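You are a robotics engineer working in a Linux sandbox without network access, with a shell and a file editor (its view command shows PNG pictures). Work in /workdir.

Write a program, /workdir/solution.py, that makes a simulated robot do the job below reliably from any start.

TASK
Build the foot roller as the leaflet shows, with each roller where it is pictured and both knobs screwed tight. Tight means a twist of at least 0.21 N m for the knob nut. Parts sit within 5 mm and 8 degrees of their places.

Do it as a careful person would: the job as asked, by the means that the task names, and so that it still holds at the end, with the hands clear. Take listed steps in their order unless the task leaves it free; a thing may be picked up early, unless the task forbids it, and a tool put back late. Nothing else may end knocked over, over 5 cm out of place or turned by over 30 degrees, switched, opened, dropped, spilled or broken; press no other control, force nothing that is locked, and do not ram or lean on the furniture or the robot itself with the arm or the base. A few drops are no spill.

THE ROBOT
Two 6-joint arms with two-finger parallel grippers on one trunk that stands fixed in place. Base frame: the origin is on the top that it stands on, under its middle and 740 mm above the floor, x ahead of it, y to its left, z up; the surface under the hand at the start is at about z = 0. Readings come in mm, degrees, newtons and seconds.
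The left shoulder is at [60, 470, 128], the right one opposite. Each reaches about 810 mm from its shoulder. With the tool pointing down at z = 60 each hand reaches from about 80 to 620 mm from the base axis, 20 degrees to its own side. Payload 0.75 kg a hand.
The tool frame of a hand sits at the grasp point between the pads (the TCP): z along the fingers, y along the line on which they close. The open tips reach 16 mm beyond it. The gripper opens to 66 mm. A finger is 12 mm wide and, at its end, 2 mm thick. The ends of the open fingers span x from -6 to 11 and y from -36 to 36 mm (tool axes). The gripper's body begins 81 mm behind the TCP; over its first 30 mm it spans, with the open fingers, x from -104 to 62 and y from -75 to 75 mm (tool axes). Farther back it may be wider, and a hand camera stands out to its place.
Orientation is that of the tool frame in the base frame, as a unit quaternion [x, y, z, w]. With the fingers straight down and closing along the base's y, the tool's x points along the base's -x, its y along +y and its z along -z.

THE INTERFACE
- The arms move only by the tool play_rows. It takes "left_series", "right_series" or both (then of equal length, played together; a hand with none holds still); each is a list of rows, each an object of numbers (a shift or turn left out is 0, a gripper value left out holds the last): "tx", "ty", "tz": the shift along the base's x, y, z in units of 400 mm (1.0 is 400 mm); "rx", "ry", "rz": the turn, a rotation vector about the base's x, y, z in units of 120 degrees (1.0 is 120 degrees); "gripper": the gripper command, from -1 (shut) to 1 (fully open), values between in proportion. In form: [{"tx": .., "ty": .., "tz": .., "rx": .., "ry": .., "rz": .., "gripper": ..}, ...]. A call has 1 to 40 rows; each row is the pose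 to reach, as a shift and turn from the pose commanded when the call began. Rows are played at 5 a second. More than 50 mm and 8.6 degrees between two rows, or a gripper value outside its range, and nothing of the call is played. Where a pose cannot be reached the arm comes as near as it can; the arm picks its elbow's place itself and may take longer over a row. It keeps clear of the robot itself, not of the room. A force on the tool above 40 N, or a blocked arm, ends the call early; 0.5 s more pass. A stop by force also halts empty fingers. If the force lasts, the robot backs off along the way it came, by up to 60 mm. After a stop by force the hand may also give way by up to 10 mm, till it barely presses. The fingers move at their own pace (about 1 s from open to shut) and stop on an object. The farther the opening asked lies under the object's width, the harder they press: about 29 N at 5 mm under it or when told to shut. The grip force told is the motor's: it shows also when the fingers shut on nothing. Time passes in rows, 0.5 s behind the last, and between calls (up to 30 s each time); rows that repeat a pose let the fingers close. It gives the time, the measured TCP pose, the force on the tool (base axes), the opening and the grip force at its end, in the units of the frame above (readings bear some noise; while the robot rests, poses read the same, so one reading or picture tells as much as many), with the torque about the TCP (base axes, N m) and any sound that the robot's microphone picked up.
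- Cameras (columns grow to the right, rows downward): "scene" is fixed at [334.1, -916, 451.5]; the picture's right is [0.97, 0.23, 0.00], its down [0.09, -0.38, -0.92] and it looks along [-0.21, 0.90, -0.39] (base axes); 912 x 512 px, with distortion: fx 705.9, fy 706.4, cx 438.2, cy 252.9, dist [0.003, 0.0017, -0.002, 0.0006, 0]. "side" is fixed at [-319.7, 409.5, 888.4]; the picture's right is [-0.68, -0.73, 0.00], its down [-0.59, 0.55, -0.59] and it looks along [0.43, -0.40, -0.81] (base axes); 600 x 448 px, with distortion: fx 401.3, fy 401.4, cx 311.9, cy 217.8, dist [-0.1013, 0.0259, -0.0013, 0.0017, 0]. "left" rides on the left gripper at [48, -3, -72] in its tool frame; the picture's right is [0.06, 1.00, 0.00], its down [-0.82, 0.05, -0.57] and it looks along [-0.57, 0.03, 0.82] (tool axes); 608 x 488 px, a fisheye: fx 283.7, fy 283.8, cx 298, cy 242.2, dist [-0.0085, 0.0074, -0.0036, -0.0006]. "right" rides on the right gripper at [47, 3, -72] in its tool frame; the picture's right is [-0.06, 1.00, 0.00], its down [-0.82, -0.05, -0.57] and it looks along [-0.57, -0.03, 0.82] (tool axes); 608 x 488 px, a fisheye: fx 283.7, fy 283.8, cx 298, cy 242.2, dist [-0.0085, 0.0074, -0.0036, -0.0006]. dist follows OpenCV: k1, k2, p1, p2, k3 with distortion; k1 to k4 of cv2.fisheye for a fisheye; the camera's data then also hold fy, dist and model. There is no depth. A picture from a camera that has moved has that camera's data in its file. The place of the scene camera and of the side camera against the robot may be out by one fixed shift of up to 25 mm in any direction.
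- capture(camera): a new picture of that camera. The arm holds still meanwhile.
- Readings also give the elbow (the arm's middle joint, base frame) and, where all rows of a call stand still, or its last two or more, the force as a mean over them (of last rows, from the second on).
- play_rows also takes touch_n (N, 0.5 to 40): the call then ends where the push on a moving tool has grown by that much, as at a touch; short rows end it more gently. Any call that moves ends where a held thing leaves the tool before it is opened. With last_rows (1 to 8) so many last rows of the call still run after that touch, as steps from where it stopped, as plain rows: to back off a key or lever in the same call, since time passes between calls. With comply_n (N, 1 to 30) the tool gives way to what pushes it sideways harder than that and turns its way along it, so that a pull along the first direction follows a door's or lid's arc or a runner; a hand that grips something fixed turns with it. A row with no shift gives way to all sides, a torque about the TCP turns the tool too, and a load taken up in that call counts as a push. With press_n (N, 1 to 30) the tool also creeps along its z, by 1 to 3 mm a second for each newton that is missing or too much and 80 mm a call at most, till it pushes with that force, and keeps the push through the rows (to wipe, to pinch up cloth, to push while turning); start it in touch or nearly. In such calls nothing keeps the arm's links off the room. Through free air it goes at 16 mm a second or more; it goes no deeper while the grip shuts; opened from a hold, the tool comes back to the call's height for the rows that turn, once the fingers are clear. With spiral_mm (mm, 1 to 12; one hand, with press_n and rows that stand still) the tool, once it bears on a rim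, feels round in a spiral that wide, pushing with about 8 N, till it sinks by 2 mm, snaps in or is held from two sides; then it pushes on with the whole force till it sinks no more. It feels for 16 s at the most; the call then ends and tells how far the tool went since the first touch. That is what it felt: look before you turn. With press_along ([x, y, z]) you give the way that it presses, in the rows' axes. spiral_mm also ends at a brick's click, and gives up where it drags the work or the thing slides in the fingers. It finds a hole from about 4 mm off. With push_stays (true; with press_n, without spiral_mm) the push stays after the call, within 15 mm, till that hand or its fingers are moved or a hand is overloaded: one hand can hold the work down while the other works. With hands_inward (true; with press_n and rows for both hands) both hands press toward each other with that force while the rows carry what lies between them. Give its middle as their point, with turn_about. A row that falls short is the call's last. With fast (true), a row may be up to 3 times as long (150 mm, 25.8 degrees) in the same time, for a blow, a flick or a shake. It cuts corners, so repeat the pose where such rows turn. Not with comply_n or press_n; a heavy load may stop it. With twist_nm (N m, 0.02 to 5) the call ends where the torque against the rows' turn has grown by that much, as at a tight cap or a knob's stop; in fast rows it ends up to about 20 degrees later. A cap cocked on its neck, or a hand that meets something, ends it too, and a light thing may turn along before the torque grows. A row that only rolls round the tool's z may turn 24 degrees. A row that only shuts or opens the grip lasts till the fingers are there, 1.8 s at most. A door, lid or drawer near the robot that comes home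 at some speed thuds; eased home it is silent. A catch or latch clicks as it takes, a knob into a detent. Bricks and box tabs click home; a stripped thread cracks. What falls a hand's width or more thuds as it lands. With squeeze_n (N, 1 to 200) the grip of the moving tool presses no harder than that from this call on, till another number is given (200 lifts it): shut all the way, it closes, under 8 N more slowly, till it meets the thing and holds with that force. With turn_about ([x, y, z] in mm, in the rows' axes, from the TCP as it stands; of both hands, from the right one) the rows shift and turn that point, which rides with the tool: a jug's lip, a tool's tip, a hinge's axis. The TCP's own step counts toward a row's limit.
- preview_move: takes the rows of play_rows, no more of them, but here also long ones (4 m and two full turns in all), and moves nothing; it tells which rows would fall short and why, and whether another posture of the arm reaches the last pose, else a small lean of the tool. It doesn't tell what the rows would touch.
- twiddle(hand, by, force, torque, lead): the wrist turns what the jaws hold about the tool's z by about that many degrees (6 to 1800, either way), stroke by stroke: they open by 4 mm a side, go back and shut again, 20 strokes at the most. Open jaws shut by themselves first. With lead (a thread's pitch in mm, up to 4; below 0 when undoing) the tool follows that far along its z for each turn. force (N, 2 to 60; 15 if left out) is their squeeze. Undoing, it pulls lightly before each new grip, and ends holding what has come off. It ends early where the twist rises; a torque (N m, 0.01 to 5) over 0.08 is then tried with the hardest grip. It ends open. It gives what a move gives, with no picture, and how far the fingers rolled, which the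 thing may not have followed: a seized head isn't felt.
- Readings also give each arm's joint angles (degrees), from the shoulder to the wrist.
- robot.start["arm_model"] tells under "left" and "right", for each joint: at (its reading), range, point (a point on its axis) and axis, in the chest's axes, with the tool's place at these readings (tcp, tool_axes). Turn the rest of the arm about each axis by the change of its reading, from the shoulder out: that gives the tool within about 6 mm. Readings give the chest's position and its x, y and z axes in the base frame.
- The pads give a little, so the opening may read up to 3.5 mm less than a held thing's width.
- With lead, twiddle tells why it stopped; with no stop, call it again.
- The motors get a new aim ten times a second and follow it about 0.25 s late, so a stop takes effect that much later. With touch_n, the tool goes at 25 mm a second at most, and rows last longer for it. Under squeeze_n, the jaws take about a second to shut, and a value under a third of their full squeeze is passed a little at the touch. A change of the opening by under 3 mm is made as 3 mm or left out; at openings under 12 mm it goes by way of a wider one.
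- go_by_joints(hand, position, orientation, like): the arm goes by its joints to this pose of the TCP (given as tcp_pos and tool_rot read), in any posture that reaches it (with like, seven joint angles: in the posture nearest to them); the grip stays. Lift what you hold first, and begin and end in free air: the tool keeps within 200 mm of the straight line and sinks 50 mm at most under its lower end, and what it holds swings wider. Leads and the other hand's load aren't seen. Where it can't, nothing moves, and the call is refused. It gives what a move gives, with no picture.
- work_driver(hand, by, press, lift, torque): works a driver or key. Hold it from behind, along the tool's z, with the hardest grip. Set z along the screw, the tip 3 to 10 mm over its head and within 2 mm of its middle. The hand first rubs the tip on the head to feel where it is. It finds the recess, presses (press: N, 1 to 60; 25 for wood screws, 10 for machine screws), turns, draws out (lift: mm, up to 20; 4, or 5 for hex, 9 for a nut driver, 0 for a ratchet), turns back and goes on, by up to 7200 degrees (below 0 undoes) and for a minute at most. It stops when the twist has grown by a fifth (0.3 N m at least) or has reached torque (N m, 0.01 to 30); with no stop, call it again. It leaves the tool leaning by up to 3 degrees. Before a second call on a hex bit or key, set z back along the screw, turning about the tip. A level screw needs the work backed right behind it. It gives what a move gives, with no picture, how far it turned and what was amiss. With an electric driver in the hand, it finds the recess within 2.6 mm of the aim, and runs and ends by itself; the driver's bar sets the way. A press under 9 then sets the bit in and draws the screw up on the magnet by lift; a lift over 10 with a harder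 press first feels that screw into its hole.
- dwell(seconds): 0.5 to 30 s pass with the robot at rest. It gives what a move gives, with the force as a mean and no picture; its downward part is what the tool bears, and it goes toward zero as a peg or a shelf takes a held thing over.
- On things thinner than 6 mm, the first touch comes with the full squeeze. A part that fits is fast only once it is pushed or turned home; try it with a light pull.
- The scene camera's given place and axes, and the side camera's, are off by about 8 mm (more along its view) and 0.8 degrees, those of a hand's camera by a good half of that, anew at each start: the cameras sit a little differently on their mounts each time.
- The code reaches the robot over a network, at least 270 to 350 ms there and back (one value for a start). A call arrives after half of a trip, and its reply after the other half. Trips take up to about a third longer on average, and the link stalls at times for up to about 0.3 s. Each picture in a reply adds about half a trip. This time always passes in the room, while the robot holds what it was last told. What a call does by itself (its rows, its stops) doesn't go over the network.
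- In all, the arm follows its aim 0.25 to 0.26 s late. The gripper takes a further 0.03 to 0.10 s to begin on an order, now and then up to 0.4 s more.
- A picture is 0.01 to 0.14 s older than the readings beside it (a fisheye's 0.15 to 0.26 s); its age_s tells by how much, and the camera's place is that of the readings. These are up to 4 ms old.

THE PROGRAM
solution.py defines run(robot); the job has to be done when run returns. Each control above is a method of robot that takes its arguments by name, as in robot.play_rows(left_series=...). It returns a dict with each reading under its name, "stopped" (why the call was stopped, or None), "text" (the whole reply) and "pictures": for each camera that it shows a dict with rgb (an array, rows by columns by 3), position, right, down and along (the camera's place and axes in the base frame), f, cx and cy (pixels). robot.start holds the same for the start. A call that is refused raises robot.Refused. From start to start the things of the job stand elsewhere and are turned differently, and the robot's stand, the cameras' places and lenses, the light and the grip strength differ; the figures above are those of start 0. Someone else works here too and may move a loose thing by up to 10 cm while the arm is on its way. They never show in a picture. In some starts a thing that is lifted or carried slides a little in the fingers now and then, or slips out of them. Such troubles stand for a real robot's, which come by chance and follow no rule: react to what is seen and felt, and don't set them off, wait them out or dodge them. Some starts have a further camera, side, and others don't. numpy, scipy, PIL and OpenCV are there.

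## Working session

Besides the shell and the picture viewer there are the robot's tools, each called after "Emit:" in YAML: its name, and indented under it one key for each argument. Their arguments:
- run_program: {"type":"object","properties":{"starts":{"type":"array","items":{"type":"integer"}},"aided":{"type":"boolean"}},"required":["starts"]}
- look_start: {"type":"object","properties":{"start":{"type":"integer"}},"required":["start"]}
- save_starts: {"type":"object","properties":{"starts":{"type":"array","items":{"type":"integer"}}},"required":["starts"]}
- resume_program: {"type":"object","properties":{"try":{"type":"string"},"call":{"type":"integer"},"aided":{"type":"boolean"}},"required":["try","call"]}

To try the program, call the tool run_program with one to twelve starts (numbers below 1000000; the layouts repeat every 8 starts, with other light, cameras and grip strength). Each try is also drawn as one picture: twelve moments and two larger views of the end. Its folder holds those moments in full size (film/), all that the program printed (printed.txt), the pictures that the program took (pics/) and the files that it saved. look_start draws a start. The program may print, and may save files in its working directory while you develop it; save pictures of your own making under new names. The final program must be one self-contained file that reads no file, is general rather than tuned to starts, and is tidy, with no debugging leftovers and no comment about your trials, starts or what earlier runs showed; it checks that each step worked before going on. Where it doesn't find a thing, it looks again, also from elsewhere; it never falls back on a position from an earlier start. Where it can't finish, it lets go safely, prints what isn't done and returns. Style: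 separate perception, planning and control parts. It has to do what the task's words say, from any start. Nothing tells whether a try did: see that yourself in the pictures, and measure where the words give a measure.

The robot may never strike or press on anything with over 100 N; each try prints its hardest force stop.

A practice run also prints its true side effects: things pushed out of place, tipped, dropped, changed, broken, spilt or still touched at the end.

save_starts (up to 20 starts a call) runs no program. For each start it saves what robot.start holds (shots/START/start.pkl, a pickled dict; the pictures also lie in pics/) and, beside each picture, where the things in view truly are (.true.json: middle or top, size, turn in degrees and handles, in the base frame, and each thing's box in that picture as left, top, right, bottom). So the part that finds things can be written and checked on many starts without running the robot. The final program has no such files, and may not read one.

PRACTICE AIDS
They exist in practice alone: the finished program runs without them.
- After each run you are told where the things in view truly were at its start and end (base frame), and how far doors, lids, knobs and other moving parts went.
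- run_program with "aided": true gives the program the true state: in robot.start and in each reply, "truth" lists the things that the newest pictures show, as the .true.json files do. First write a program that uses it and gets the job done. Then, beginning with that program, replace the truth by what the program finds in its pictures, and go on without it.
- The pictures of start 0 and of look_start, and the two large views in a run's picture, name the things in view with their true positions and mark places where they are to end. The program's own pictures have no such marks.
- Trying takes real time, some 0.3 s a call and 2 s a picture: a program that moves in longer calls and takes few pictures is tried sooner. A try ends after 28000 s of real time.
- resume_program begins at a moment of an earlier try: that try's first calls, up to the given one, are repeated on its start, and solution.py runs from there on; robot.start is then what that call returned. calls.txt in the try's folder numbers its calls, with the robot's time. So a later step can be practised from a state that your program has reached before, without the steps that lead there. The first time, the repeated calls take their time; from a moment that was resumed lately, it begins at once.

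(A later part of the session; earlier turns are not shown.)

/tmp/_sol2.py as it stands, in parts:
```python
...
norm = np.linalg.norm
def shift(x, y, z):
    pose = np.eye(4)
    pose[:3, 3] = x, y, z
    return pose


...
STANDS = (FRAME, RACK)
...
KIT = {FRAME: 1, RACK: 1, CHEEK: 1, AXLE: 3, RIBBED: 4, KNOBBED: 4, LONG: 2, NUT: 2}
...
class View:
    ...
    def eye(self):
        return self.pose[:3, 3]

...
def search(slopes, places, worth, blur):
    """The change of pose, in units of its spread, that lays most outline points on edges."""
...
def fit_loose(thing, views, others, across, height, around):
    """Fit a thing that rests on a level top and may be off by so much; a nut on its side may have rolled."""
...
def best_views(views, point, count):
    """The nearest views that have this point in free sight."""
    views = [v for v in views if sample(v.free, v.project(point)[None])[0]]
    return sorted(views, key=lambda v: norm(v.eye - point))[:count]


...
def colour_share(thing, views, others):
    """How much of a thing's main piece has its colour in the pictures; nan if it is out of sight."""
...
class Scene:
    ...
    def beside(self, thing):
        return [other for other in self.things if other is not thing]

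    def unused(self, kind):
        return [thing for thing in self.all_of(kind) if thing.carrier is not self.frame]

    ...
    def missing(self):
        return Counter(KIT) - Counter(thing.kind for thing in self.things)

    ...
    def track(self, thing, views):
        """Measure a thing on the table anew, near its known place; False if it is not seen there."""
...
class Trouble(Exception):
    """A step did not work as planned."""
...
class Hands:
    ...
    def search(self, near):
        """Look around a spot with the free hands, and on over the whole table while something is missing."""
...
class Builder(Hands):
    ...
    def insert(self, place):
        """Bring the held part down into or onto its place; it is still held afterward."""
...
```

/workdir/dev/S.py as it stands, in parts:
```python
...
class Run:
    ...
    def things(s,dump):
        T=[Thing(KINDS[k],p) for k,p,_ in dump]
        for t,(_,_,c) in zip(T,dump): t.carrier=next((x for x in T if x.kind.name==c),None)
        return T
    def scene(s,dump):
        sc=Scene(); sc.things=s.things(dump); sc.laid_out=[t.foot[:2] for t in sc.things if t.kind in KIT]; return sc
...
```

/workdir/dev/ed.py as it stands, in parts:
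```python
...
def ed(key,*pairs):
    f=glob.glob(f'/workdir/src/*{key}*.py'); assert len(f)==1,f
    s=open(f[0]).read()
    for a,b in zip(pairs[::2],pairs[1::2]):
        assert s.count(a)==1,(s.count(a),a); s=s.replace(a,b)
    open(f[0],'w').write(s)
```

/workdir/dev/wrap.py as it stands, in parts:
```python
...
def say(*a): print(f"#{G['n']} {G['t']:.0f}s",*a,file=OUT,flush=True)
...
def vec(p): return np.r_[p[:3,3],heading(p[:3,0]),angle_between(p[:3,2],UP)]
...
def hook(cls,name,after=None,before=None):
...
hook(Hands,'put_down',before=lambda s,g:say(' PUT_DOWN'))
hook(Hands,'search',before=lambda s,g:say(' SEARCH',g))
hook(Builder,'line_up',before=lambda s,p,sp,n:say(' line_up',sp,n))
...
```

```bash
cd /workdir/runs; grep -n "STOCK\|LOSE\|SEARCH\|TROUBLE\|knob nut" 032_start177/out.txt | cut -c1-200 | head -60; echo; grep -n "STOCK\|LOSE\|SEARCH\|TROUBLE\|knob nut" 032_start170/out.txt | cut -c1-200 | head -60
```

```text
4:#56 143s   STOCK 19 missing []
6:#56 143s  close_on knob nut right [ 116.1  -31.8   20.2 -161.9  172.0] cost 0.5
7:#60 165s    track knob nut ok 0.79/36 [116.1 -31.3  -0.8 -12.5   0.0] d [-0.0  0.5 -0.0] 
8:#62 169s    track knob nut ok 0.67/75 [115.6 -31.4  -0.7 -12.5   0.0] d [-0.4 -0.1  0.1] 
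10:#67 180s    track_held knob nut ok 0.81/39 [114.0 -33.9 187.8 -12.6   0.2] d [-0.4  0.2  2.1] 
12:#69 185s    track_held knob nut ok 0.87/39 [ 227.4 -198.3   44.3   29.7    0.4] d [-0.2  0.0 -0.0] 
125:#224 507s  close_on knob nut left [111.0  65.8  20.0  53.5 172.0] cost 1.2
126:#228 525s    track knob nut ok 0.67/37 [ 110.9   65.6   -0.9 -171.7    0.0] d [-0.1 -0.3  0.0] 
127:#230 529s    track knob nut ok 0.75/80 [ 111.5   66.0   -0.9 -171.1    0.0] d [0.5 0.4 0.0] 
130:#237 542s    track_held knob nut ok 0.71/48 [ 111.7   68.7  185.1 -171.1    0.9] d [ 0.3 -0.2  1.5] 
132:#239 548s    track_held knob nut ok 0.66/48 [  23.0  249.2   45.2 -135.5    0.1] d [-0.0 -0.3 -0.3] 
190:#331 742s    track knob nut FAIL 0.06/15 [ 224.1 -199.2    0.0   30.0    0.0] d [-0.0 -0.2 -0.0] 
191:#331 742s   STOCK [] missing ['knob nut']
192:#331 742s   LOSE knob nut [ 224.1 -199.2    0.0   30.0    0.0]
211:#357 796s   STOCK [] missing ['knob nut']
231:#388 855s   STOCK [] missing ['knob nut']
250:#415 917s   STOCK [] missing ['knob nut']
275:#451 1011s   STOCK [] missing ['knob nut']
295:#475 1067s FILL left knob nut
296:#475 1067s  close_on knob nut left [ 23.4 250.2  21.0 134.9 172.0] cost 0.4
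297:#479 1080s   STOCK [] missing ['knob nut']
298:#479 1080s    track knob nut ok 0.76/38 [ 20.8 249.4  -0.0 -74.6   0.0] d [-2.6 -0.9 -0.0] 
299:#481 1086s    track knob nut ok 0.68/80 [ 20.4 250.1  -0.3 -75.0   0.0] d [-0.4  0.7 -0.3] 
301:#486 1098s    track_held knob nut ok 0.84/45 [ 20.6 251.3 184.7 -74.8   0.7] d [0.2 0.2 0.2] 
302:#488 1102s    track_held knob nut ok 0.72/46 [ 187.6   95.4  179.9 -102.2    0.3] d [0.1 0.1 0.0] 
305:#491 1107s    track_held knob nut ok 0.84/46 [ 181.2  116.8  170.0 -101.9    0.1] d [-0.0  0.0 -0.0] 
309:#495 1119s    track_held knob nut ok 0.85/46 [ 180.5  116.4  156.4 -102.2    0.1] d [ 0.0  0.0 -0.1] 
311:#500 1127s    track_seated knob nut ok 0.80/85 [ 180.6  116.4  156.0 -102.5    0.0] d [-0.1  0.0 -0.5] 
314:#504 1140s   STOCK [] missing ['knob nut']
319:#512 1156s  close_on knob nut left [180.6 115.1 177.0 167.3 180.0] cost 0.2
320:#515 1161s   STOCK [] missing ['knob nut']
322:#515 1161s    track_seated knob nut ok 0.83/58 [180.1 116.1 155.9 -42.1   0.0] d [-0.3 -0.2 -0.1] 
324:#517 1166s    track_seated knob nut ok 0.81/80 [180.1 115.9 156.1 -42.0   0.0] d [-0.0  0.1  0.3] 
362:#610 1341s    track_seated knob nut ok 0.77/87 [180.4 115.9 150.4 -51.1   0.0] d [ 0.3 -0.1 -5.8] 
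363:#616 1356s FILL right knob nut
364:#616 1356s TROUBLE no knob nut can be fetched
365:#617 1356s    track_seated knob nut FAIL 0.14/78 [190.5 -77.2 156.5 -87.1   0.0] d [ 1.0  1.3 -4.2] 
367:#619 1363s    track_seated knob nut FAIL 0.11/43 [190.2 -78.0 156.5 -87.1   0.0] d [ 1.4  0.3 -3.6] 
369:#621 1372s    track_seated knob nut FAIL 0.26/43 [190.2 -77.6 156.5 -87.1   0.0] d [-0.6  0.1  0.2] 
371:#621 1372s  SEARCH [196.5 -60.7 217.5]
372:#633 1403s   STOCK [('knob nut', array([ 281.6, -128.4,   -0.9,   21.8,    0.0]), '')] missing []
373:#633 1403s  close_on knob nut right [ 281.6 -128.4   20.1  -68.2  172.0] cost 0.3
374:#637 1421s    track knob nut ok 0.76/36 [ 281.4 -128.6   -0.9   84.4    0.0] d [-0.2 -0.2 -0.0] 
375:#639 1425s    track knob nut ok 0.70/74 [ 281.0 -128.7   -0.9   86.4    0.0] d [-0.3 -0.1 -0.0] 
379:#646 1438s    track_held knob nut ok 0.81/37 [ 277.9 -131.9  187.0   86.1    0.4] d [-0.5 -0.4  1.8] 
380:#648 1442s    track_held knob nut ok 0.75/36 [195.4 -55.7 179.1  48.0   0.3] d [-0.1 -0.1  0.2] 
383:#651 1447s    track_held knob nut ok 0.69/36 [189.6 -77.4 168.2  47.8   0.2] d [-0.1 -0.1  0.2] 
387:#655 1460s    track_held knob nut ok 0.79/36 [190.5 -77.2 156.9  48.1   0.0] d [-0.0 -0.0  0.0] 
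389:#660 1468s    track_seated knob nut ok 0.82/77 [189.9 -76.6 155.6 -71.6   0.0] d [-0.4  1.0 -1.0] 
396:#670 1492s  close_on knob nut right [189.8 -75.0 176.6 -41.5 180.0] cost 0.2
398:#673 1501s    track_seated knob nut ok 0.77/56 [189.7 -77.0 155.1 109.5   0.0] d [ 0.2 -1.2 -0.4] 
400:#675 1504s    track_seated knob nut ok 0.77/72 [189.6 -77.0 155.0 110.0   0.0] d [ 0.1  0.1 -0.2] 
450:#782 1706s    track_seated knob nut ok 0.82/78 [189.4 -77.7 150.9 115.4   0.0] d [-0.3 -0.7 -4.0] 

4:#56 141s   STOCK 19 missing []
6:#56 141s  close_on knob nut right [248.7 -97.4  22.8 -50.7 164.0] cost 1.1
7:#60 162s    track knob nut ok 0.74/39 [248.3 -96.8   1.8  98.6   0.0] d [-0.4  0.6 -0.0] 
8:#62 166s    track knob nut ok 0.74/70 [247.9 -97.1   1.8  98.5   0.0] d [-0.5 -0.3  0.1] 
12:#70 180s    track_held knob nut ok 0.84/54 [246.8 -98.1 185.9  98.9   0.4] d [ 0.1 -0.1  0.1] 
14:#72 186s    track_held knob nut ok 0.70/54 [276.0 -49.7  45.1  30.1   0.3] d [-0.2 -0.1  0.1] 
289:#469 990s FILL left knob nut
290:#469 990s  close_on knob nut right [290.5  28.0  22.8 -91.1 172.0] cost 0.6
291:#473 1004s    track knob nut ok 0.64/37 [290.9  29.3   1.7  58.6   0.0] d [ 0.4  1.3 -0.0] 
292:#475 1008s    track knob nut ok 0.63/78 [290.0  28.4   1.7  59.0   0.0] d [-1.0 -0.9  0.0] 
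296:#482 1021s    track_held knob nut ok 0.79/39 [287.7  25.7 188.1  59.6   0.9] d [-0.2  0.5  2.4] 
297:#484 1024s    track_held knob nut ok 0.78/40 [198.5 -93.0 183.0  36.5   0.3] d [-0.0 -0.0  0.0] 
300:#487 1029s    track_held knob nut ok 0.82/40 [ 188.5 -113.5  170.7   36.5    0.2] d [ 0.0  0.1 -0.1] 
304:#491 1041s    track_held knob nut ok 0.85/40 [ 188.5 -113.7  158.8   36.3    0.1] d [-0.0 -0.1  0.1] 
306:#496 1049s    track_seated knob nut ok 0.80/79 [ 188.6 -113.2  158.9   97.1    0.0] d [0.4 0.1 0.1] 
313:#505 1072s  close_on knob nut right [ 190.4 -112.3  179.9  -52.1  180.0] cost 0.1
315:#508 1080s    track_seated knob nut ok 0.82/57 [ 189.2 -113.3  158.5   96.8    0.0] d [-0.7 -0.2 -0.4] 
317:#510 1083s    track_seated knob nut ok 0.86/76 [ 189.1 -113.2  158.2   96.6    0.0] d [-0.2 -0.3 -0.3] 
355:#604 1260s    track_seated knob nut ok 0.81/85 [ 189.5 -113.7  153.5   69.6    0.0] d [ 0.4 -0.5 -4.7] 
356:#610 1275s FILL right knob nut
357:#610 1275s  close_on knob nut left [276.5 -49.6  21.0  60.0 164.0] cost 1.5
358:#613 1281s    track knob nut ok 0.76/40 [ 277.3  -50.6    0.0 -150.4    0.0] d [ 0.8 -0.9  0.0] 
359:#615 1285s    track knob nut FAIL 0.06/73 [ 277.3  -50.6    0.0 -150.4    0.0] d [-0.0 -0.2  0.0] 
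360:#615 1285s TROUBLE the knob nut is not where it was
361:#617 1291s  SEARCH [277.6 -52.1  55.5]
362:#630 1323s   STOCK [] missing ['knob nut']
363:#646 1376s   STOCK [('knob nut', array([275.0,  34.5,   1.7, -26.9,   0.0]), '')] missing []
364:#646 1376s  close_on knob nut left [275.0  34.5  22.7  63.1 172.0] cost 0.3
365:#649 1386s    track knob nut ok 0.80/39 [ 274.9   34.1    1.7 -148.8    0.0] d [-0.1 -0.4  0.0] 
366:#651 1390s    track knob nut ok 0.69/83 [ 275.1   34.1    1.9 -149.7    0.0] d [ 0.2 -0.0  0.2] 
370:#661 1407s    track_held knob nut ok 0.86/46 [ 276.7   34.8  182.1 -149.7    0.4] d [0.4 0.4 0.5] 
371:#663 1412s    track_held knob nut ok 0.77/46 [173.5  58.3 186.4 -97.9   0.5] d [0.0 0.1 0.1] 
374:#666 1416s    track_held knob nut ok 0.82/45 [165.0  79.4 172.2 -97.6   0.2] d [ 0.1 -0.1 -0.0] 
378:#670 1428s    track_held knob nut ok 0.81/46 [165.4  79.7 158.9 -97.8   0.7] d [-0.3  0.6  0.5] 
380:#675 1436s    track_seated knob nut ok 0.84/86 [166.4  78.5 158.3  83.5   0.0] d [ 0.9 -0.8 -0.6] 
387:#684 1459s  close_on knob nut left [166.7  78.3 179.3 173.1 180.0] cost 0.3
389:#687 1465s    track_seated knob nut ok 0.72/60 [166.7  79.1 158.0 -36.9   0.0] d [-1.8 -0.1 -0.3] 
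391:#689 1468s    track_seated knob nut ok 0.71/79 [166.2  78.9 158.2 -37.0   0.0] d [0.0 0.1 0.1] 
436:#791 1654s    track_seated knob nut ok 0.80/87 [168.5  79.3 152.7 -46.7   0.0] d [ 2.3  0.4 -5.4] 
```

```bash
cd /workdir/dev; cat ed.py; cat build.py; cat sum.sh; python3 - <<'E'
from ed import ed
ed('p_job',
'''    def search(self, near):
        """Look around a spot with the free hands, and on over the whole table while something is missing."""''',
'''    def search(self, near, thorough):
        """Look around a spot with the free hands, and on over the whole table if thorough or something is missing."""''',
'''        for group in (spots[:5], spots[5:12], spots[12:]):''',
'''        for group in (spots,) if thorough else (spots[:5], spots[5:12], spots[12:]):''',
'''                break
        raise Trouble(f"no {place.kind.name} can be fetched")''',
'''                break
        for part in self.scene.unused(place.kind):  # they may have been misread; the next search finds them anew
            self.scene.things.remove(part)
        raise Trouble(f"no {place.kind.name} can be fetched")''',
'''        self.search(near)
''','''        self.search(near, thorough=attempt % 3 == 0)
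''')
ed('g_scene',
'''            elif colour_share(thing, near, self.things) < 0.45 and not self.track(thing, near):
                self.things.remove(thing)''',
'''            elif colour_share(thing, near, self.things) < (0.45 if len(near) > 1 else 0.25):
                if not self.track(thing, near):
                    self.things.remove(thing)''')
E
diff -r ../src_032 ../src
```

```text
import glob
def ed(key,*pairs):
    f=glob.glob(f'/workdir/src/*{key}*.py'); assert len(f)==1,f
    s=open(f[0]).read()
    for a,b in zip(pairs[::2],pairs[1::2]):
        assert s.count(a)==1,(s.count(a),a); s=s.replace(a,b)
    open(f[0],'w').write(s)
import glob,sys,os
def source(extra=None,upto='z'):
    s=''.join(open(f).read() for f in sorted(glob.glob('/workdir/src/*.py')) if os.path.basename(f)[0]<=upto)
    return s+('\n\n'+open(extra).read() if extra else '')
if __name__=='__main__':
    s=source(*sys.argv[1:]).rstrip()+'\n'; compile(s,'s','exec'); open('/workdir/solution.py','w').write(s)
for r in /workdir/runs/$1*; do echo "== $(basename $r)"; grep -h "TROUBLE\|CRASH\|Error\|END\|TIGHT\|LOSE\|heard\|FAIL\|PUT_DOWN\|PUSH\|leant\|out of reach\|STOCK \[(" $r/out.txt | cut -c1-${2:-170} | head -${3:-14}; done
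diff -r ../src_032/g_scene.py ../src/g_scene.py
79,80c79,81
<             elif colour_share(thing, near, self.things) < 0.45 and not self.track(thing, near):
<                 self.things.remove(thing)
---
>             elif colour_share(thing, near, self.things) < (0.45 if len(near) > 1 else 0.25):
>                 if not self.track(thing, near):
>                     self.things.remove(thing)
diff -r ../src_032/p_job.py ../src/p_job.py
102,103c102,103
<     def search(self, near):
<         """Look around a spot with the free hands, and on over the whole table while something is missing."""
---
>     def search(self, near, thorough):
>         """Look around a spot with the free hands, and on over the whole table if thorough or something is missing."""
109c109
<         for group in (spots[:5], spots[5:12], spots[12:]):
---
>         for group in (spots,) if thorough else (spots[:5], spots[5:12], spots[12:]):
314a315,316
>         for part in self.scene.unused(place.kind):  # they may have been misread; the next search finds them anew
>             self.scene.things.remove(part)
519c521
<         self.search(near)
---
>         self.search(near, thorough=attempt % 3 == 0)
```

```bash
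cd /workdir/dev; sed -i "s/hook(Hands,'search',before=lambda s,g:say(' SEARCH',g))/hook(Hands,'search',before=lambda s,g,thorough:say(' SEARCH',g,thorough))/" wrap.py
cat wrap.py > wrap2.py; cat >> wrap2.py <<'E'
def _shares(s,views):
    for t in s.things:
        near=[v for v in best_views(views,t.middle,5) if norm(v.eye-t.foot)<1.6*v.eye[2]]
        if t.carrier or t.kind not in KIT or t.kind in STANDS or not near: continue
        sh=colour_share(t,near,s.things)
        if sh<0.5:
            r=fit_loose(replace(t),near,s.beside(t),2.5,0.5,2.5); say('  SHARE',t.kind.name,vec(t.pose),f'{sh:.2f} views {len(near)} fit {r.support:.2f}/{r.count}')
hook(Scene,'review',before=_shares)
def _phantom(s,p):
    if 'inject' not in G:
        rng=np.random.default_rng(int(abs(s.kinematics[0].errors).sum()*1000)); G['inject']={int(rng.integers(0,len(s.places)-2)),len(s.places)-1}
    k=[q is p for q in s.places].index(True)
    if k in G['inject']:
        G['inject'].remove(k); say('INJECT',[(t.kind.name,vec(t.pose)) for t in s.scene.unused(p.kind)])
        for t in s.scene.unused(p.kind): t.pose=shift(2000,0,0)@t.pose
hook(Builder,'fetch',before=_phantom)
E
python3 build.py wrap2.py; grep -n "self.errors" ../src/*.py | head -5; python3 -c "
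import sys; sys.path.insert(0,'/workdir'); import os; os.chdir('/tmp'); import solution"
```

```text
../src/a_geometry.py:127:        self.set_errors(self.errors)
../src/a_geometry.py:130:        self.errors = errors
../src/a_geometry.py:191:        offsets = self.errors[range(6), np.add(JOINT_AXES, 3)]
```

Emit:
run_program:
  starts: [5186,180,181,182,183,184,185,186,187,188,189,190]

```text
start 5186: the program ran to its end; ended at 1736 s after 805 calls; force stops 0; side effects: none; picture: runs/035_start5186/film.png
truly, at the start (base frame, mm): roller frame middle [165.0, -18.0, 82.0], turned 97.0 degrees; axle middle [71.0, -320.0, 73.0], turned 92.0 degrees; axle middle [70.0, -274.0, 73.0], turned 92.0 degrees; axle middle [69.0, -228.0, 73.0], turned 92.0 degrees; ribbed roller middle [256.0, -167.0, 14.0], turned 70.0 degrees; knobbed roller middle [289.0, 87.0, 14.0], turned 93.0 degrees; knobbed roller middle [223.0, 136.0, 14.0], turned 97.0 degrees; ribbed roller middle [270.0, -236.0, 14.0], turned 69.0 degrees; ribbed roller middle [3.0, -165.0, 14.0], turned 82.0 degrees; knobbed roller middle [145.0, 189.0, 14.0], turned 95.0 degrees; knobbed roller middle [171.0, 262.0, 14.0], turned 99.0 degrees; ribbed roller middle [181.0, -266.0, 14.0], turned 110.0 degrees; long roller middle [150.0, -343.0, 27.0], turned 81.0 degrees; long roller middle [176.0, 360.0, 27.0], turned 108.0 degrees; top cheek middle [52.0, 199.0, 10.0], turned 102.0 degrees; knob nut middle [243.0, -98.0, 13.0], turned 113.0 degrees
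truly, at the end (base frame, mm): roller frame middle [168.0, -20.0, 82.0], turned 96.0 degrees; axle middle [154.0, 31.0, 73.0], turned 93.0 degrees; axle middle [159.0, -21.0, 73.0], turned 97.0 degrees; axle middle [165.0, -73.0, 73.0], turned -8.0 degrees; ribbed roller middle [154.0, 31.0, 115.0], turned 91.0 degrees; knobbed roller middle [165.0, -72.0, 115.0], turned 128.0 degrees; knobbed roller middle [153.0, 31.0, 88.0], turned 73.0 degrees; ribbed roller middle [165.0, -72.0, 88.0], turned 123.0 degrees; ribbed roller middle [166.0, -73.0, 34.0], turned 78.0 degrees; knobbed roller middle [154.0, 31.0, 34.0], turned 88.0 degrees; knobbed roller middle [166.0, -72.0, 61.0], turned 89.0 degrees; ribbed roller middle [154.0, 31.0, 61.0], turned 134.0 degrees; long roller middle [159.0, -22.0, 47.0], turned 144.0 degrees; long roller middle [160.0, -21.0, 101.0], turned 83.0 degrees; top cheek middle [168.0, -20.0, 141.0], turned 96.0 degrees; knob nut middle [164.0, 77.0, 163.0], turned 21.0 degrees
ribbed roller of step 6: no ribbed roller can be fetched
right knob nut: no knob nut can be fetched
The foot roller is built and both knobs are tight.

start 180: the program ran to its end; ended at 1725 s after 795 calls; force stops 0; side effects: none; picture: runs/035_start180/film.png
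truly, at the start (base frame, mm): roller frame middle [188.0, 21.0, 82.0], turned -86.0 degrees; axle middle [363.0, 259.0, 73.0], turned -126.0 degrees; axle middle [337.0, 222.0, 73.0], turned -126.0 degrees; axle middle [310.0, 184.0, 73.0], turned -126.0 degrees; ribbed roller middle [26.0, 184.0, 14.0], turned -68.0 degrees; knobbed roller middle [87.0, -109.0, 14.0], turned -105.0 degrees; knobbed roller middle [63.0, -186.0, 14.0], turned -123.0 degrees; ribbed roller middle [30.0, 258.0, 14.0], turned -78.0 degrees; ribbed roller middle [295.0, 55.0, 14.0], turned -59.0 degrees; knobbed roller middle [151.0, -177.0, 14.0], turned -102.0 degrees; knobbed roller middle [157.0, -253.0, 14.0], turned -69.0 degrees; ribbed roller middle [214.0, 207.0, 14.0], turned -103.0 degrees; long roller middle [157.0, 360.0, 27.0], turned -119.0 degrees; long roller middle [149.0, -368.0, 27.0], turned -104.0 degrees; top cheek middle [231.0, -260.0, 10.0], turned -94.0 degrees; knob nut middle [73.0, 116.0, 13.0], turned -59.0 degrees
truly, at the end (base frame, mm): roller frame middle [187.0, 20.0, 82.0], turned -86.0 degrees; axle middle [200.0, -31.0, 73.0], turned -130.0 degrees; axle middle [196.0, 21.0, 73.0], turned -130.0 degrees; axle middle [192.0, 73.0, 73.0], turned -161.0 degrees; ribbed roller middle [200.0, -32.0, 61.0], turned -46.0 degrees; knobbed roller middle [192.0, 72.0, 61.0], turned -86.0 degrees; knobbed roller middle [200.0, -31.0, 88.0], turned -117.0 degrees; ribbed roller middle [200.0, -32.0, 115.0], turned -12.0 degrees; ribbed roller middle [192.0, 72.0, 88.0], turned -85.0 degrees; knobbed roller middle [200.0, -31.0, 34.0], turned -87.0 degrees; knobbed roller middle [192.0, 73.0, 115.0], turned -50.0 degrees; ribbed roller middle [192.0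, 73.0, 34.0], turned -142.0 degrees; long roller middle [196.0, 20.0, 47.0], turned 5.0 degrees; long roller middle [196.0, 21.0, 101.0], turned 155.0 degrees; top cheek middle [188.0, 20.0, 141.0], turned -86.0 degrees; knob nut middle [174.0, 116.0, 164.0], turned -100.0 degrees
knobbed roller of step 5: no knobbed roller can be fetched
right knob nut: no knob nut can be fetched
The foot roller is built and both knobs are tight.

start 181: the program ran to its end; ended at 1681 s after 804 calls; force stops 0; side effects: none; picture: runs/035_start181/film.png
truly, at the start (base frame, mm): roller frame middle [170.0, -9.0, 82.0], turned 100.0 degrees; axle middle [-20.0, -223.0, 73.0], turned 78.0 degrees; axle middle [-11.0, -178.0, 73.0], turned 78.0 degrees; axle middle [-1.0, -133.0, 73.0], turned 78.0 degrees; ribbed roller middle [252.0, -128.0, 14.0], turned 68.0 degrees; knobbed roller middle [235.0, 187.0, 14.0], turned 76.0 degrees; knobbed roller middle [331.0, 193.0, 14.0], turned 122.0 degrees; ribbed roller middle [204.0, -226.0, 14.0], turned 104.0 degrees; ribbed roller middle [69.0, -107.0, 14.0], turned 71.0 degrees; knobbed roller middle [152.0, 159.0, 14.0], turned 90.0 degrees; knobbed roller middle [139.0, 232.0, 14.0], turned 114.0 degrees; ribbed roller middle [81.0, -271.0, 14.0], turned 94.0 degrees; long roller middle [261.0, -329.0, 27.0], turned 60.0 degrees; long roller middle [236.0, 313.0, 27.0], turned 62.0 degrees; top cheek middle [-2.0, 230.0, 10.0], turned 75.0 degrees; knob nut middle [282.0, -63.0, 13.0], turned 129.0 degrees
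truly, at the end (base frame, mm): roller frame middle [173.0, -9.0, 82.0], turned 99.0 degrees; axle middle [156.0, 41.0, 73.0], turned 53.0 degrees; axle middle [164.0, -10.0, 73.0], turned 53.0 degrees; axle middle [172.0, -62.0, 73.0], turned -36.0 degrees; ribbed roller middle [156.0, 41.0, 115.0], turned 49.0 degrees; knobbed roller middle [156.0, 41.0, 88.0], turned 55.0 degrees; knobbed roller middle [173.0, -62.0, 61.0], turned 103.0 degrees; ribbed roller middle [156.0, 41.0, 61.0], turned 129.0 degrees; ribbed roller middle [172.0, -62.0, 88.0], turned 109.0 degrees; knobbed roller middle [172.0, -62.0, 115.0], turned 68.0 degrees; knobbed roller middle [156.0, 41.0, 34.0], turned 103.0 degrees; ribbed roller middle [173.0, -62.0, 34.0], turned 83.0 degrees; long roller middle [164.0, -11.0, 47.0], turned 145.0 degrees; long roller middle [164.0, -11.0, 101.0], turned 27.0 degrees; top cheek middle [173.0, -8.0, 141.0], turned 99.0 degrees; knob nut middle [194.0, -104.0, 164.0], turned 161.0 degrees
knobbed roller of step 4: no knobbed roller can be fetched
right knob nut: no knob nut can be fetched
The foot roller is built and both knobs are tight.

start 182: the program ran to its end; ended at 1638 s after 807 calls; force stops 0; side effects: none; picture: runs/035_start182/film.png
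truly, at the start (base frame, mm): roller frame middle [183.0, 72.0, 82.0], turned -91.0 degrees; axle middle [267.0, 389.0, 73.0], turned -91.0 degrees; axle middle [266.0, 343.0, 73.0], turned -91.0 degrees; axle middle [266.0, 297.0, 73.0], turned -91.0 degrees; ribbed roller middle [-22.0, 168.0, 14.0], turned -113.0 degrees; knobbed roller middle [100.0, 23.0, 14.0], turned -58.0 degrees; knobbed roller middle [91.0, -107.0, 14.0], turned -122.0 degrees; ribbed roller middle [76.0, 345.0, 14.0], turned -110.0 degrees; ribbed roller middle [163.0, 231.0, 14.0], turned -107.0 degrees; knobbed roller middle [175.0, -93.0, 14.0], turned -83.0 degrees; knobbed roller middle [166.0, -174.0, 14.0], turned -103.0 degrees; ribbed roller middle [185.0, 296.0, 14.0], turned -68.0 degrees; long roller middle [234.0, 458.0, 27.0], turned -113.0 degrees; long roller middle [58.0, -243.0, 27.0], turned -70.0 degrees; top cheek middle [262.0, -185.0, 10.0], turned -86.0 degrees; knob nut middle [58.0, 155.0, 13.0], turned -108.0 degrees
truly, at the end (base frame, mm): roller frame middle [183.0, 74.0, 82.0], turned -92.0 degrees; axle middle [192.0, 74.0, 73.0], turned -133.0 degrees; axle middle [194.0, 126.0, 73.0], turned -124.0 degrees; axle middle [190.0, 22.0, 73.0], turned -93.0 degrees; ribbed roller middle [194.0, 126.0, 88.0], turned -100.0 degrees; knobbed roller middle [190.0, 21.0, 34.0], turned 30.0 degrees; knobbed roller middle [194.0, 126.0, 61.0], turned -92.0 degrees; ribbed roller middle [191.0, 22.0, 115.0], turned 8.0 degrees; ribbed roller middle [194.0, 126.0, 34.0], turned 175.0 degrees; knobbed roller middle [195.0, 126.0, 115.0], turned -72.0 degrees; knobbed roller middle [190.0, 21.0, 88.0], turned -107.0 degrees; ribbed roller middle [190.0, 21.0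, 61.0], turned -82.0 degrees; long roller middle [192.0, 74.0, 47.0], turned 168.0 degrees; long roller middle [192.0, 73.0, 101.0], turned -86.0 degrees; top cheek middle [183.0, 74.0, 141.0], turned -92.0 degrees; knob nut middle [181.0, 171.0, 164.0], turned -88.0 degrees
right axle: no axle can be fetched
right knob nut: no knob nut can be fetched
The foot roller is built and both knobs are tight.

start 183: the program ran to its end; ended at 1705 s after 813 calls; force stops 0; side effects: none; picture: runs/035_start183/film.png
truly, at the start (base frame, mm): roller frame middle [194.0, 5.0, 82.0], turned -92.0 degrees; axle middle [286.0, 194.0, 73.0], turned -89.0 degrees; axle middle [287.0, 148.0, 73.0], turned -89.0 degrees; axle middle [288.0, 102.0, 73.0], turned -89.0 degrees; ribbed roller middle [34.0, 199.0, 14.0], turned -93.0 degrees; knobbed roller middle [50.0, -114.0, 14.0], turned -53.0 degrees; knobbed roller middle [51.0, -253.0, 14.0], turned -112.0 degrees; ribbed roller middle [64.0, 278.0, 14.0], turned -74.0 degrees; ribbed roller middle [112.0, 155.0, 14.0], turned -79.0 degrees; knobbed roller middle [289.0, -62.0, 14.0], turned -72.0 degrees; knobbed roller middle [158.0, -214.0, 14.0], turned -70.0 degrees; ribbed roller middle [177.0, 229.0, 14.0], turned -107.0 degrees; long roller middle [250.0, 354.0, 27.0], turned -93.0 degrees; long roller middle [70.0, -322.0, 27.0], turned -64.0 degrees; top cheek middle [248.0, -280.0, 10.0], turned -94.0 degrees; knob nut middle [27.0, 93.0, 13.0], turned -84.0 degrees
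truly, at the end (base frame, mm): roller frame middle [196.0, 6.0, 82.0], turned -92.0 degrees; axle middle [207.0, 58.0, 73.0], turned -108.0 degrees; axle middle [205.0, 6.0, 73.0], turned -90.0 degrees; axle middle [203.0, -46.0, 73.0], turned -92.0 degrees; ribbed roller middle [207.0, 58.0, 88.0], turned -93.0 degrees; knobbed roller middle [206.0, 58.0, 61.0], turned -42.0 degrees; knobbed roller middle [206.0, 58.0, 115.0], turned -159.0 degrees; ribbed roller middle [203.0, -46.0, 115.0], turned 178.0 degrees; ribbed roller middle [203.0, -46.0, 61.0], turned -77.0 degrees; knobbed roller middle [203.0, -47.0, 34.0], turned -73.0 degrees; knobbed roller middle [203.0, -47.0, 88.0], turned -58.0 degrees; ribbed roller middle [206.0, 58.0, 34.0], turned -140.0 degrees; long roller middle [205.0, 6.0, 47.0], turned -138.0 degrees; long roller middle [205.0, 5.0, 101.0], turned 130.0 degrees; top cheek middle [196.0, 6.0, 141.0], turned -92.0 degrees; knob nut middle [193.0, 103.0, 164.0], turned -100.0 degrees
ribbed roller of step 5: no ribbed roller can be fetched
right knob nut: no knob nut can be fetched
The foot roller is built and both knobs are tight.

start 184: the program ran to its end; ended at 1634 s after 781 calls; force stops 0; side effects: none; picture: runs/035_start184/film.png
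truly, at the start (base frame, mm): roller frame middle [173.0, -23.0, 82.0], turned -96.0 degrees; axle middle [246.0, 236.0, 73.0], turned -93.0 degrees; axle middle [243.0, 190.0, 73.0], turned -93.0 degrees; axle middle [241.0, 144.0, 73.0], turned -93.0 degrees; ribbed roller middle [10.0, 141.0, 14.0], turned -88.0 degrees; knobbed roller middle [-3.0, -111.0, 14.0], turned -110.0 degrees; knobbed roller middle [82.0, -229.0, 14.0], turned -119.0 degrees; ribbed roller middle [102.0, 240.0, 14.0], turned -54.0 degrees; ribbed roller middle [170.0, 184.0, 14.0], turned -79.0 degrees; knobbed roller middle [92.0, -164.0, 14.0], turned -81.0 degrees; knobbed roller middle [166.0, -262.0, 14.0], turned -77.0 degrees; ribbed roller middle [164.0, 285.0, 14.0], turned -89.0 degrees; long roller middle [43.0, 339.0, 27.0], turned -101.0 degrees; long roller middle [114.0, -348.0, 27.0], turned -71.0 degrees; top cheek middle [232.0, -293.0, 10.0], turned -92.0 degrees; knob nut middle [85.0, 124.0, 13.0], turned -99.0 degrees
truly, at the end (base frame, mm): roller frame middle [172.0, -23.0, 82.0], turned -97.0 degrees; axle middle [186.0, 27.0, 73.0], turned -109.0 degrees; axle middle [180.0, -25.0, 73.0], turned -94.0 degrees; axle middle [174.0, -76.0, 73.0], turned -96.0 degrees; ribbed roller middle [175.0, -77.0, 115.0], turned -65.0 degrees; knobbed roller middle [187.0, 27.0, 61.0], turned -148.0 degrees; knobbed roller middle [186.0, 27.0, 115.0], turned -127.0 degrees; ribbed roller middle [186.0, 27.0, 88.0], turned -75.0 degrees; ribbed roller middle [174.0, -76.0, 61.0], turned -81.0 degrees; knobbed roller middle [174.0, -77.0, 88.0], turned -89.0 degrees; knobbed roller middle [175.0, -76.0, 34.0], turned -23.0 degrees; ribbed roller middle [187.0, 27.0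, 34.0], turned -111.0 degrees; long roller middle [180.0, -24.0, 101.0], turned 45.0 degrees; long roller middle [180.0, -24.0, 47.0], turned 133.0 degrees; top cheek middle [172.0, -24.0, 141.0], turned -97.0 degrees; knob nut middle [177.0, 74.0, 164.0], turned -105.0 degrees
knobbed roller of step 4: no knobbed roller can be fetched
right knob nut: no knob nut can be fetched
The foot roller is built and both knobs are tight.

start 185: the program ran to its end; ended at 1838 s after 847 calls; force stops 0; side effects: none; picture: runs/035_start185/film.png
truly, at the start (base frame, mm): roller frame middle [189.0, 16.0, 82.0], turned -87.0 degrees; axle middle [237.0, 339.0, 73.0], turned -98.0 degrees; axle middle [231.0, 294.0, 73.0], turned -98.0 degrees; axle middle [225.0, 248.0, 73.0], turned -98.0 degrees; ribbed roller middle [78.0, 128.0, 14.0], turned -73.0 degrees; knobbed roller middle [-2.0, -149.0, 14.0], turned -118.0 degrees; knobbed roller middle [35.0, -233.0, 14.0], turned -58.0 degrees; ribbed roller middle [-8.0, 230.0, 14.0], turned -88.0 degrees; ribbed roller middle [262.0, 82.0, 14.0], turned -77.0 degrees; knobbed roller middle [94.0, -118.0, 14.0], turned -103.0 degrees; knobbed roller middle [145.0, -241.0, 14.0], turned -78.0 degrees; ribbed roller middle [75.0, 195.0, 14.0], turned -129.0 degrees; long roller middle [140.0, 319.0, 27.0], turned -57.0 degrees; long roller middle [169.0, -348.0, 27.0], turned -63.0 degrees; top cheek middle [273.0, -295.0, 10.0], turned -109.0 degrees; knob nut middle [113.0, -35.0, 13.0], turned -118.0 degrees
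truly, at the end (base frame, mm): roller frame middle [188.0, 18.0, 82.0], turned -87.0 degrees; axle middle [197.0, 18.0, 73.0], turned -130.0 degrees; axle middle [194.0, 70.0, 73.0], turned -132.0 degrees; axle middle [199.0, -34.0, 73.0], turned -84.0 degrees; ribbed roller middle [199.0, -33.0, 61.0], turned -74.0 degrees; knobbed roller middle [193.0, 70.0, 61.0], turned -146.0 degrees; knobbed roller middle [200.0, -34.0, 88.0], turned -56.0 degrees; ribbed roller middle [194.0, 70.0, 88.0], turned -69.0 degrees; ribbed roller middle [200.0, -34.0, 115.0], turned -37.0 degrees; knobbed roller middle [200.0, -34.0, 34.0], turned -98.0 degrees; knobbed roller middle [194.0, 70.0, 115.0], turned -74.0 degrees; ribbed roller middle [193.0, 70.0, 34.0], turned -140.0 degrees; long roller middle [197.0, 18.0, 47.0], turned -72.0 degrees; long roller middle [197.0, 18.0, 101.0], turned -30.0 degrees; top cheek middle [188.0, 18.0, 141.0], turned -87.0 degrees; knob nut middle [187.0, -79.0, 163.0], turned -170.0 degrees
knobbed roller of step 4: no knobbed roller can be fetched
right knob nut: no knob nut can be fetched
The foot roller is built and both knobs are tight.

start 186: the program ran to its end; ended at 1740 s after 810 calls; force stops 0; side effects: none; picture: runs/035_start186/film.png
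truly, at the start (base frame, mm): roller frame middle [165.0, -18.0, 82.0], turned 97.0 degrees; axle middle [71.0, -320.0, 73.0], turned 92.0 degrees; axle middle [70.0, -274.0, 73.0], turned 92.0 degrees; axle middle [69.0, -228.0, 73.0], turned 92.0 degrees; ribbed roller middle [256.0, -167.0, 14.0], turned 70.0 degrees; knobbed roller middle [289.0, 87.0, 14.0], turned 93.0 degrees; knobbed roller middle [223.0, 136.0, 14.0], turned 97.0 degrees; ribbed roller middle [270.0, -236.0, 14.0], turned 69.0 degrees; ribbed roller middle [3.0, -165.0, 14.0], turned 82.0 degrees; knobbed roller middle [145.0, 189.0, 14.0], turned 95.0 degrees; knobbed roller middle [171.0, 262.0, 14.0], turned 99.0 degrees; ribbed roller middle [181.0, -266.0, 14.0], turned 110.0 degrees; long roller middle [150.0, -343.0, 27.0], turned 81.0 degrees; long roller middle [176.0, 360.0, 27.0], turned 108.0 degrees; top cheek middle [52.0, 199.0, 10.0], turned 102.0 degrees; knob nut middle [243.0, -98.0, 13.0], turned 113.0 degrees
truly, at the end (base frame, mm): roller frame middle [167.0, -17.0, 82.0], turned 97.0 degrees; axle middle [153.0, 34.0, 73.0], turned 97.0 degrees; axle middle [159.0, -18.0, 73.0], turned 86.0 degrees; axle middle [164.0, -69.0, 73.0], turned -5.0 degrees; ribbed roller middle [153.0, 34.0, 61.0], turned 90.0 degrees; knobbed roller middle [164.0, -69.0, 61.0], turned 85.0 degrees; knobbed roller middle [153.0, 35.0, 88.0], turned 71.0 degrees; ribbed roller middle [164.0, -69.0, 88.0], turned 122.0 degrees; ribbed roller middle [164.0, -69.0, 34.0], turned 79.0 degrees; knobbed roller middle [153.0, 34.0, 34.0], turned 88.0 degrees; knobbed roller middle [164.0, -69.0, 115.0], turned 72.0 degrees; ribbed roller middle [153.0, 34.0, 115.0], turned 132.0 degrees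; long roller middle [159.0, -17.0, 47.0], turned 114.0 degrees; long roller middle [159.0, -18.0, 101.0], turned 83.0 degrees; top cheek middle [167.0, -17.0, 141.0], turned 97.0 degrees; knob nut middle [162.0, 80.0, 163.0], turned 33.0 degrees
top cheek: no top cheek can be fetched
right knob nut: no knob nut can be fetched
The foot roller is built and both knobs are tight.

start 187: the program ran to its end; ended at 1733 s after 784 calls; force stops 0; side effects: none; picture: runs/035_start187/film.png
truly, at the start (base frame, mm): roller frame middle [158.0, 7.0, 82.0], turned -111.0 degrees; axle middle [365.0, 258.0, 73.0], turned -120.0 degrees; axle middle [342.0, 218.0, 73.0], turned -120.0 degrees; axle middle [319.0, 178.0, 73.0], turned -120.0 degrees; ribbed roller middle [58.0, 176.0, 14.0], turned -101.0 degrees; knobbed roller middle [26.0, -177.0, 14.0], turned -77.0 degrees; knobbed roller middle [104.0, -277.0, 14.0], turned -89.0 degrees; ribbed roller middle [84.0, 286.0, 14.0], turned -92.0 degrees; ribbed roller middle [232.0, 171.0, 14.0], turned -84.0 degrees; knobbed roller middle [93.0, -185.0, 14.0], turned -115.0 degrees; knobbed roller middle [166.0, -213.0, 14.0], turned -90.0 degrees; ribbed roller middle [146.0, 269.0, 14.0], turned -122.0 degrees; long roller middle [221.0, 367.0, 27.0], turned -57.0 degrees; long roller middle [71.0, -347.0, 27.0], turned -86.0 degrees; top cheek middle [263.0, -290.0, 10.0], turned -97.0 degrees; knob nut middle [52.0, 96.0, 13.0], turned -72.0 degrees
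truly, at the end (base frame, mm): roller frame middle [157.0, 9.0, 82.0], turned -112.0 degrees; axle middle [146.0, -42.0, 73.0], turned -141.0 degrees; axle middle [165.0, 6.0, 73.0], turned -143.0 degrees; axle middle [185.0, 54.0, 73.0], turned -157.0 degrees; ribbed roller middle [147.0, -43.0, 115.0], turned -91.0 degrees; knobbed roller middle [185.0, 55.0, 61.0], turned -84.0 degrees; knobbed roller middle [147.0, -42.0, 34.0], turned -83.0 degrees; ribbed roller middle [185.0, 54.0, 34.0], turned -157.0 degrees; ribbed roller middle [185.0, 54.0, 88.0], turned -137.0 degrees; knobbed roller middle [146.0, -43.0, 88.0], turned -118.0 degrees; knobbed roller middle [184.0, 54.0, 115.0], turned -81.0 degrees; ribbed roller middle [146.0, -42.0, 61.0], turned -172.0 degrees; long roller middle [165.0, 6.0, 47.0], turned -128.0 degrees; long roller middle [165.0, 5.0, 101.0], turned 44.0 degrees; top cheek middle [156.0, 9.0, 141.0], turned -112.0 degrees; knob nut middle [187.0, 102.0, 164.0], turned -32.0 degrees
knobbed roller of step 5: no knobbed roller can be fetched
right knob nut: no knob nut can be fetched
The foot roller is built and both knobs are tight.

start 188: the program ran to its end; ended at 2657 s after 1108 calls; force stops 0; side effects: none; picture: runs/035_start188/film.png
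truly, at the start (base frame, mm): roller frame middle [188.0, 21.0, 82.0], turned -86.0 degrees; axle middle [363.0, 259.0, 73.0], turned -126.0 degrees; axle middle [337.0, 222.0, 73.0], turned -126.0 degrees; axle middle [310.0, 184.0, 73.0], turned -126.0 degrees; ribbed roller middle [26.0, 184.0, 14.0], turned -68.0 degrees; knobbed roller middle [87.0, -109.0, 14.0], turned -105.0 degrees; knobbed roller middle [63.0, -186.0, 14.0], turned -123.0 degrees; ribbed roller middle [30.0, 258.0, 14.0], turned -78.0 degrees; ribbed roller middle [295.0, 55.0, 14.0], turned -59.0 degrees; knobbed roller middle [151.0, -177.0, 14.0], turned -102.0 degrees; knobbed roller middle [157.0, -253.0, 14.0], turned -69.0 degrees; ribbed roller middle [214.0, 207.0, 14.0], turned -103.0 degrees; long roller middle [157.0, 360.0, 27.0], turned -119.0 degrees; long roller middle [149.0, -368.0, 27.0], turned -104.0 degrees; top cheek middle [231.0, -260.0, 10.0], turned -94.0 degrees; knob nut middle [73.0, 116.0, 13.0], turned -59.0 degrees
truly, at the end (base frame, mm): roller frame middle [187.0, 20.0, 82.0], turned -86.0 degrees; axle middle [200.0, -31.0, 73.0], turned -130.0 degrees; axle middle [196.0, 21.0, 73.0], turned -128.0 degrees; axle middle [192.0, 73.0, 73.0], turned -131.0 degrees; ribbed roller middle [200.0, -31.0, 115.0], turned -47.0 degrees; knobbed roller middle [193.0, 73.0, 61.0], turned -84.0 degrees; knobbed roller middle [191.0, 73.0, 115.0], turned -133.0 degrees; ribbed roller middle [192.0, 72.0, 88.0], turned -56.0 degrees; ribbed roller middle [192.0, 73.0, 34.0], turned -114.0 degrees; knobbed roller middle [200.0, -31.0, 34.0], turned -88.0 degrees; knobbed roller middle [201.0, -31.0, 88.0], turned -34.0 degrees; ribbed roller middle [201.0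, -31.0, 61.0], turned -142.0 degrees; long roller middle [196.0, 21.0, 47.0], turned 5.0 degrees; long roller middle [196.0, 20.0, 101.0], turned 155.0 degrees; top cheek middle [179.0, 247.0, 10.0], turned 120.0 degrees; knob nut middle [73.0, 116.0, 13.0], turned -59.0 degrees
top cheek: no top cheek can be fetched
top cheek: the top cheek has been moved
top cheek: the top cheek does not go into place
top cheek: the top cheek does not go into place
top cheek: the top cheek does not go into place
top cheek: the top cheek has shifted in the fingers
top cheek: the top cheek does not go into place
top cheek: the top cheek does not go into place
Not done: top cheek, left knob nut, right knob nut

start 189: the program ran to its end; ended at 1610 s after 779 calls; force stops 0; side effects: none; picture: runs/035_start189/film.png
truly, at the start (base frame, mm): roller frame middle [170.0, -9.0, 82.0], turned 100.0 degrees; axle middle [-20.0, -223.0, 73.0], turned 78.0 degrees; axle middle [-11.0, -178.0, 73.0], turned 78.0 degrees; axle middle [-1.0, -133.0, 73.0], turned 78.0 degrees; ribbed roller middle [252.0, -128.0, 14.0], turned 68.0 degrees; knobbed roller middle [235.0, 187.0, 14.0], turned 76.0 degrees; knobbed roller middle [331.0, 193.0, 14.0], turned 122.0 degrees; ribbed roller middle [204.0, -226.0, 14.0], turned 104.0 degrees; ribbed roller middle [69.0, -107.0, 14.0], turned 71.0 degrees; knobbed roller middle [152.0, 159.0, 14.0], turned 90.0 degrees; knobbed roller middle [139.0, 232.0, 14.0], turned 114.0 degrees; ribbed roller middle [81.0, -271.0, 14.0], turned 94.0 degrees; long roller middle [261.0, -329.0, 27.0], turned 60.0 degrees; long roller middle [236.0, 313.0, 27.0], turned 62.0 degrees; top cheek middle [-2.0, 230.0, 10.0], turned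 75.0 degrees; knob nut middle [282.0, -63.0, 13.0], turned 129.0 degrees
truly, at the end (base frame, mm): roller frame middle [173.0, -10.0, 82.0], turned 100.0 degrees; axle middle [154.0, 40.0, 73.0], turned 53.0 degrees; axle middle [164.0, -12.0, 73.0], turned 52.0 degrees; axle middle [173.0, -63.0, 73.0], turned 36.0 degrees; ribbed roller middle [155.0, 40.0, 115.0], turned 62.0 degrees; knobbed roller middle [154.0, 40.0, 88.0], turned 55.0 degrees; knobbed roller middle [173.0, -63.0, 115.0], turned 86.0 degrees; ribbed roller middle [155.0, 40.0, 61.0], turned 129.0 degrees; ribbed roller middle [174.0, -63.0, 88.0], turned 110.0 degrees; knobbed roller middle [174.0, -63.0, 61.0], turned 54.0 degrees; knobbed roller middle [155.0, 40.0, 34.0], turned 122.0 degrees; ribbed roller middle [173.0, -63.0, 34.0], turned 88.0 degrees; long roller middle [163.0, -12.0, 47.0], turned 146.0 degrees; long roller middle [164.0, -11.0, 101.0], turned 27.0 degrees; top cheek middle [172.0, -10.0, 141.0], turned 100.0 degrees; knob nut middle [196.0, -104.0, 164.0], turned 162.0 degrees
long roller of step 3: no long roller can be fetched
right knob nut: no knob nut can be fetched
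The foot roller is built and both knobs are tight.

start 190: the program ran to its end; ended at 1640 s after 772 calls; force stops 0; side effects: none; picture: runs/035_start190/film.png
truly, at the start (base frame, mm): roller frame middle [183.0, 72.0, 82.0], turned -91.0 degrees; axle middle [267.0, 389.0, 73.0], turned -91.0 degrees; axle middle [266.0, 343.0, 73.0], turned -91.0 degrees; axle middle [266.0, 297.0, 73.0], turned -91.0 degrees; ribbed roller middle [-22.0, 168.0, 14.0], turned -113.0 degrees; knobbed roller middle [100.0, 23.0, 14.0], turned -58.0 degrees; knobbed roller middle [91.0, -107.0, 14.0], turned -122.0 degrees; ribbed roller middle [76.0, 345.0, 14.0], turned -110.0 degrees; ribbed roller middle [163.0, 231.0, 14.0], turned -107.0 degrees; knobbed roller middle [175.0, -93.0, 14.0], turned -83.0 degrees; knobbed roller middle [166.0, -174.0, 14.0], turned -103.0 degrees; ribbed roller middle [185.0, 296.0, 14.0], turned -68.0 degrees; long roller middle [234.0, 458.0, 27.0], turned -113.0 degrees; long roller middle [58.0, -243.0, 27.0], turned -70.0 degrees; top cheek middle [262.0, -185.0, 10.0], turned -86.0 degrees; knob nut middle [58.0, 155.0, 13.0], turned -108.0 degrees
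truly, at the end (base frame, mm): roller frame middle [182.0, 69.0, 82.0], turned -91.0 degrees; axle middle [191.0, 68.0, 73.0], turned -136.0 degrees; axle middle [192.0, 120.0, 73.0], turned -124.0 degrees; axle middle [190.0, 16.0, 73.0], turned -91.0 degrees; ribbed roller middle [192.0, 120.0, 88.0], turned -96.0 degrees; knobbed roller middle [190.0, 16.0, 34.0], turned 32.0 degrees; knobbed roller middle [193.0, 120.0, 61.0], turned -100.0 degrees; ribbed roller middle [191.0, 16.0, 115.0], turned 10.0 degrees; ribbed roller middle [191.0, 16.0, 61.0], turned -151.0 degrees; knobbed roller middle [192.0, 120.0, 115.0], turned -102.0 degrees; knobbed roller middle [190.0, 16.0, 88.0], turned -90.0 degrees; ribbed roller middle [192.0, 120.0, 34.0], turned -108.0 degrees; long roller middle [191.0, 68.0, 47.0], turned 169.0 degrees; long roller middle [191.0, 68.0, 101.0], turned -73.0 degrees; top cheek middle [182.0, 69.0, 141.0], turned -91.0 degrees; knob nut middle [178.0, 166.0, 164.0], turned -87.0 degrees
ribbed roller of step 4: no ribbed roller can be fetched
right knob nut: no knob nut can be fetched
The foot roller is built and both knobs are tight.
```

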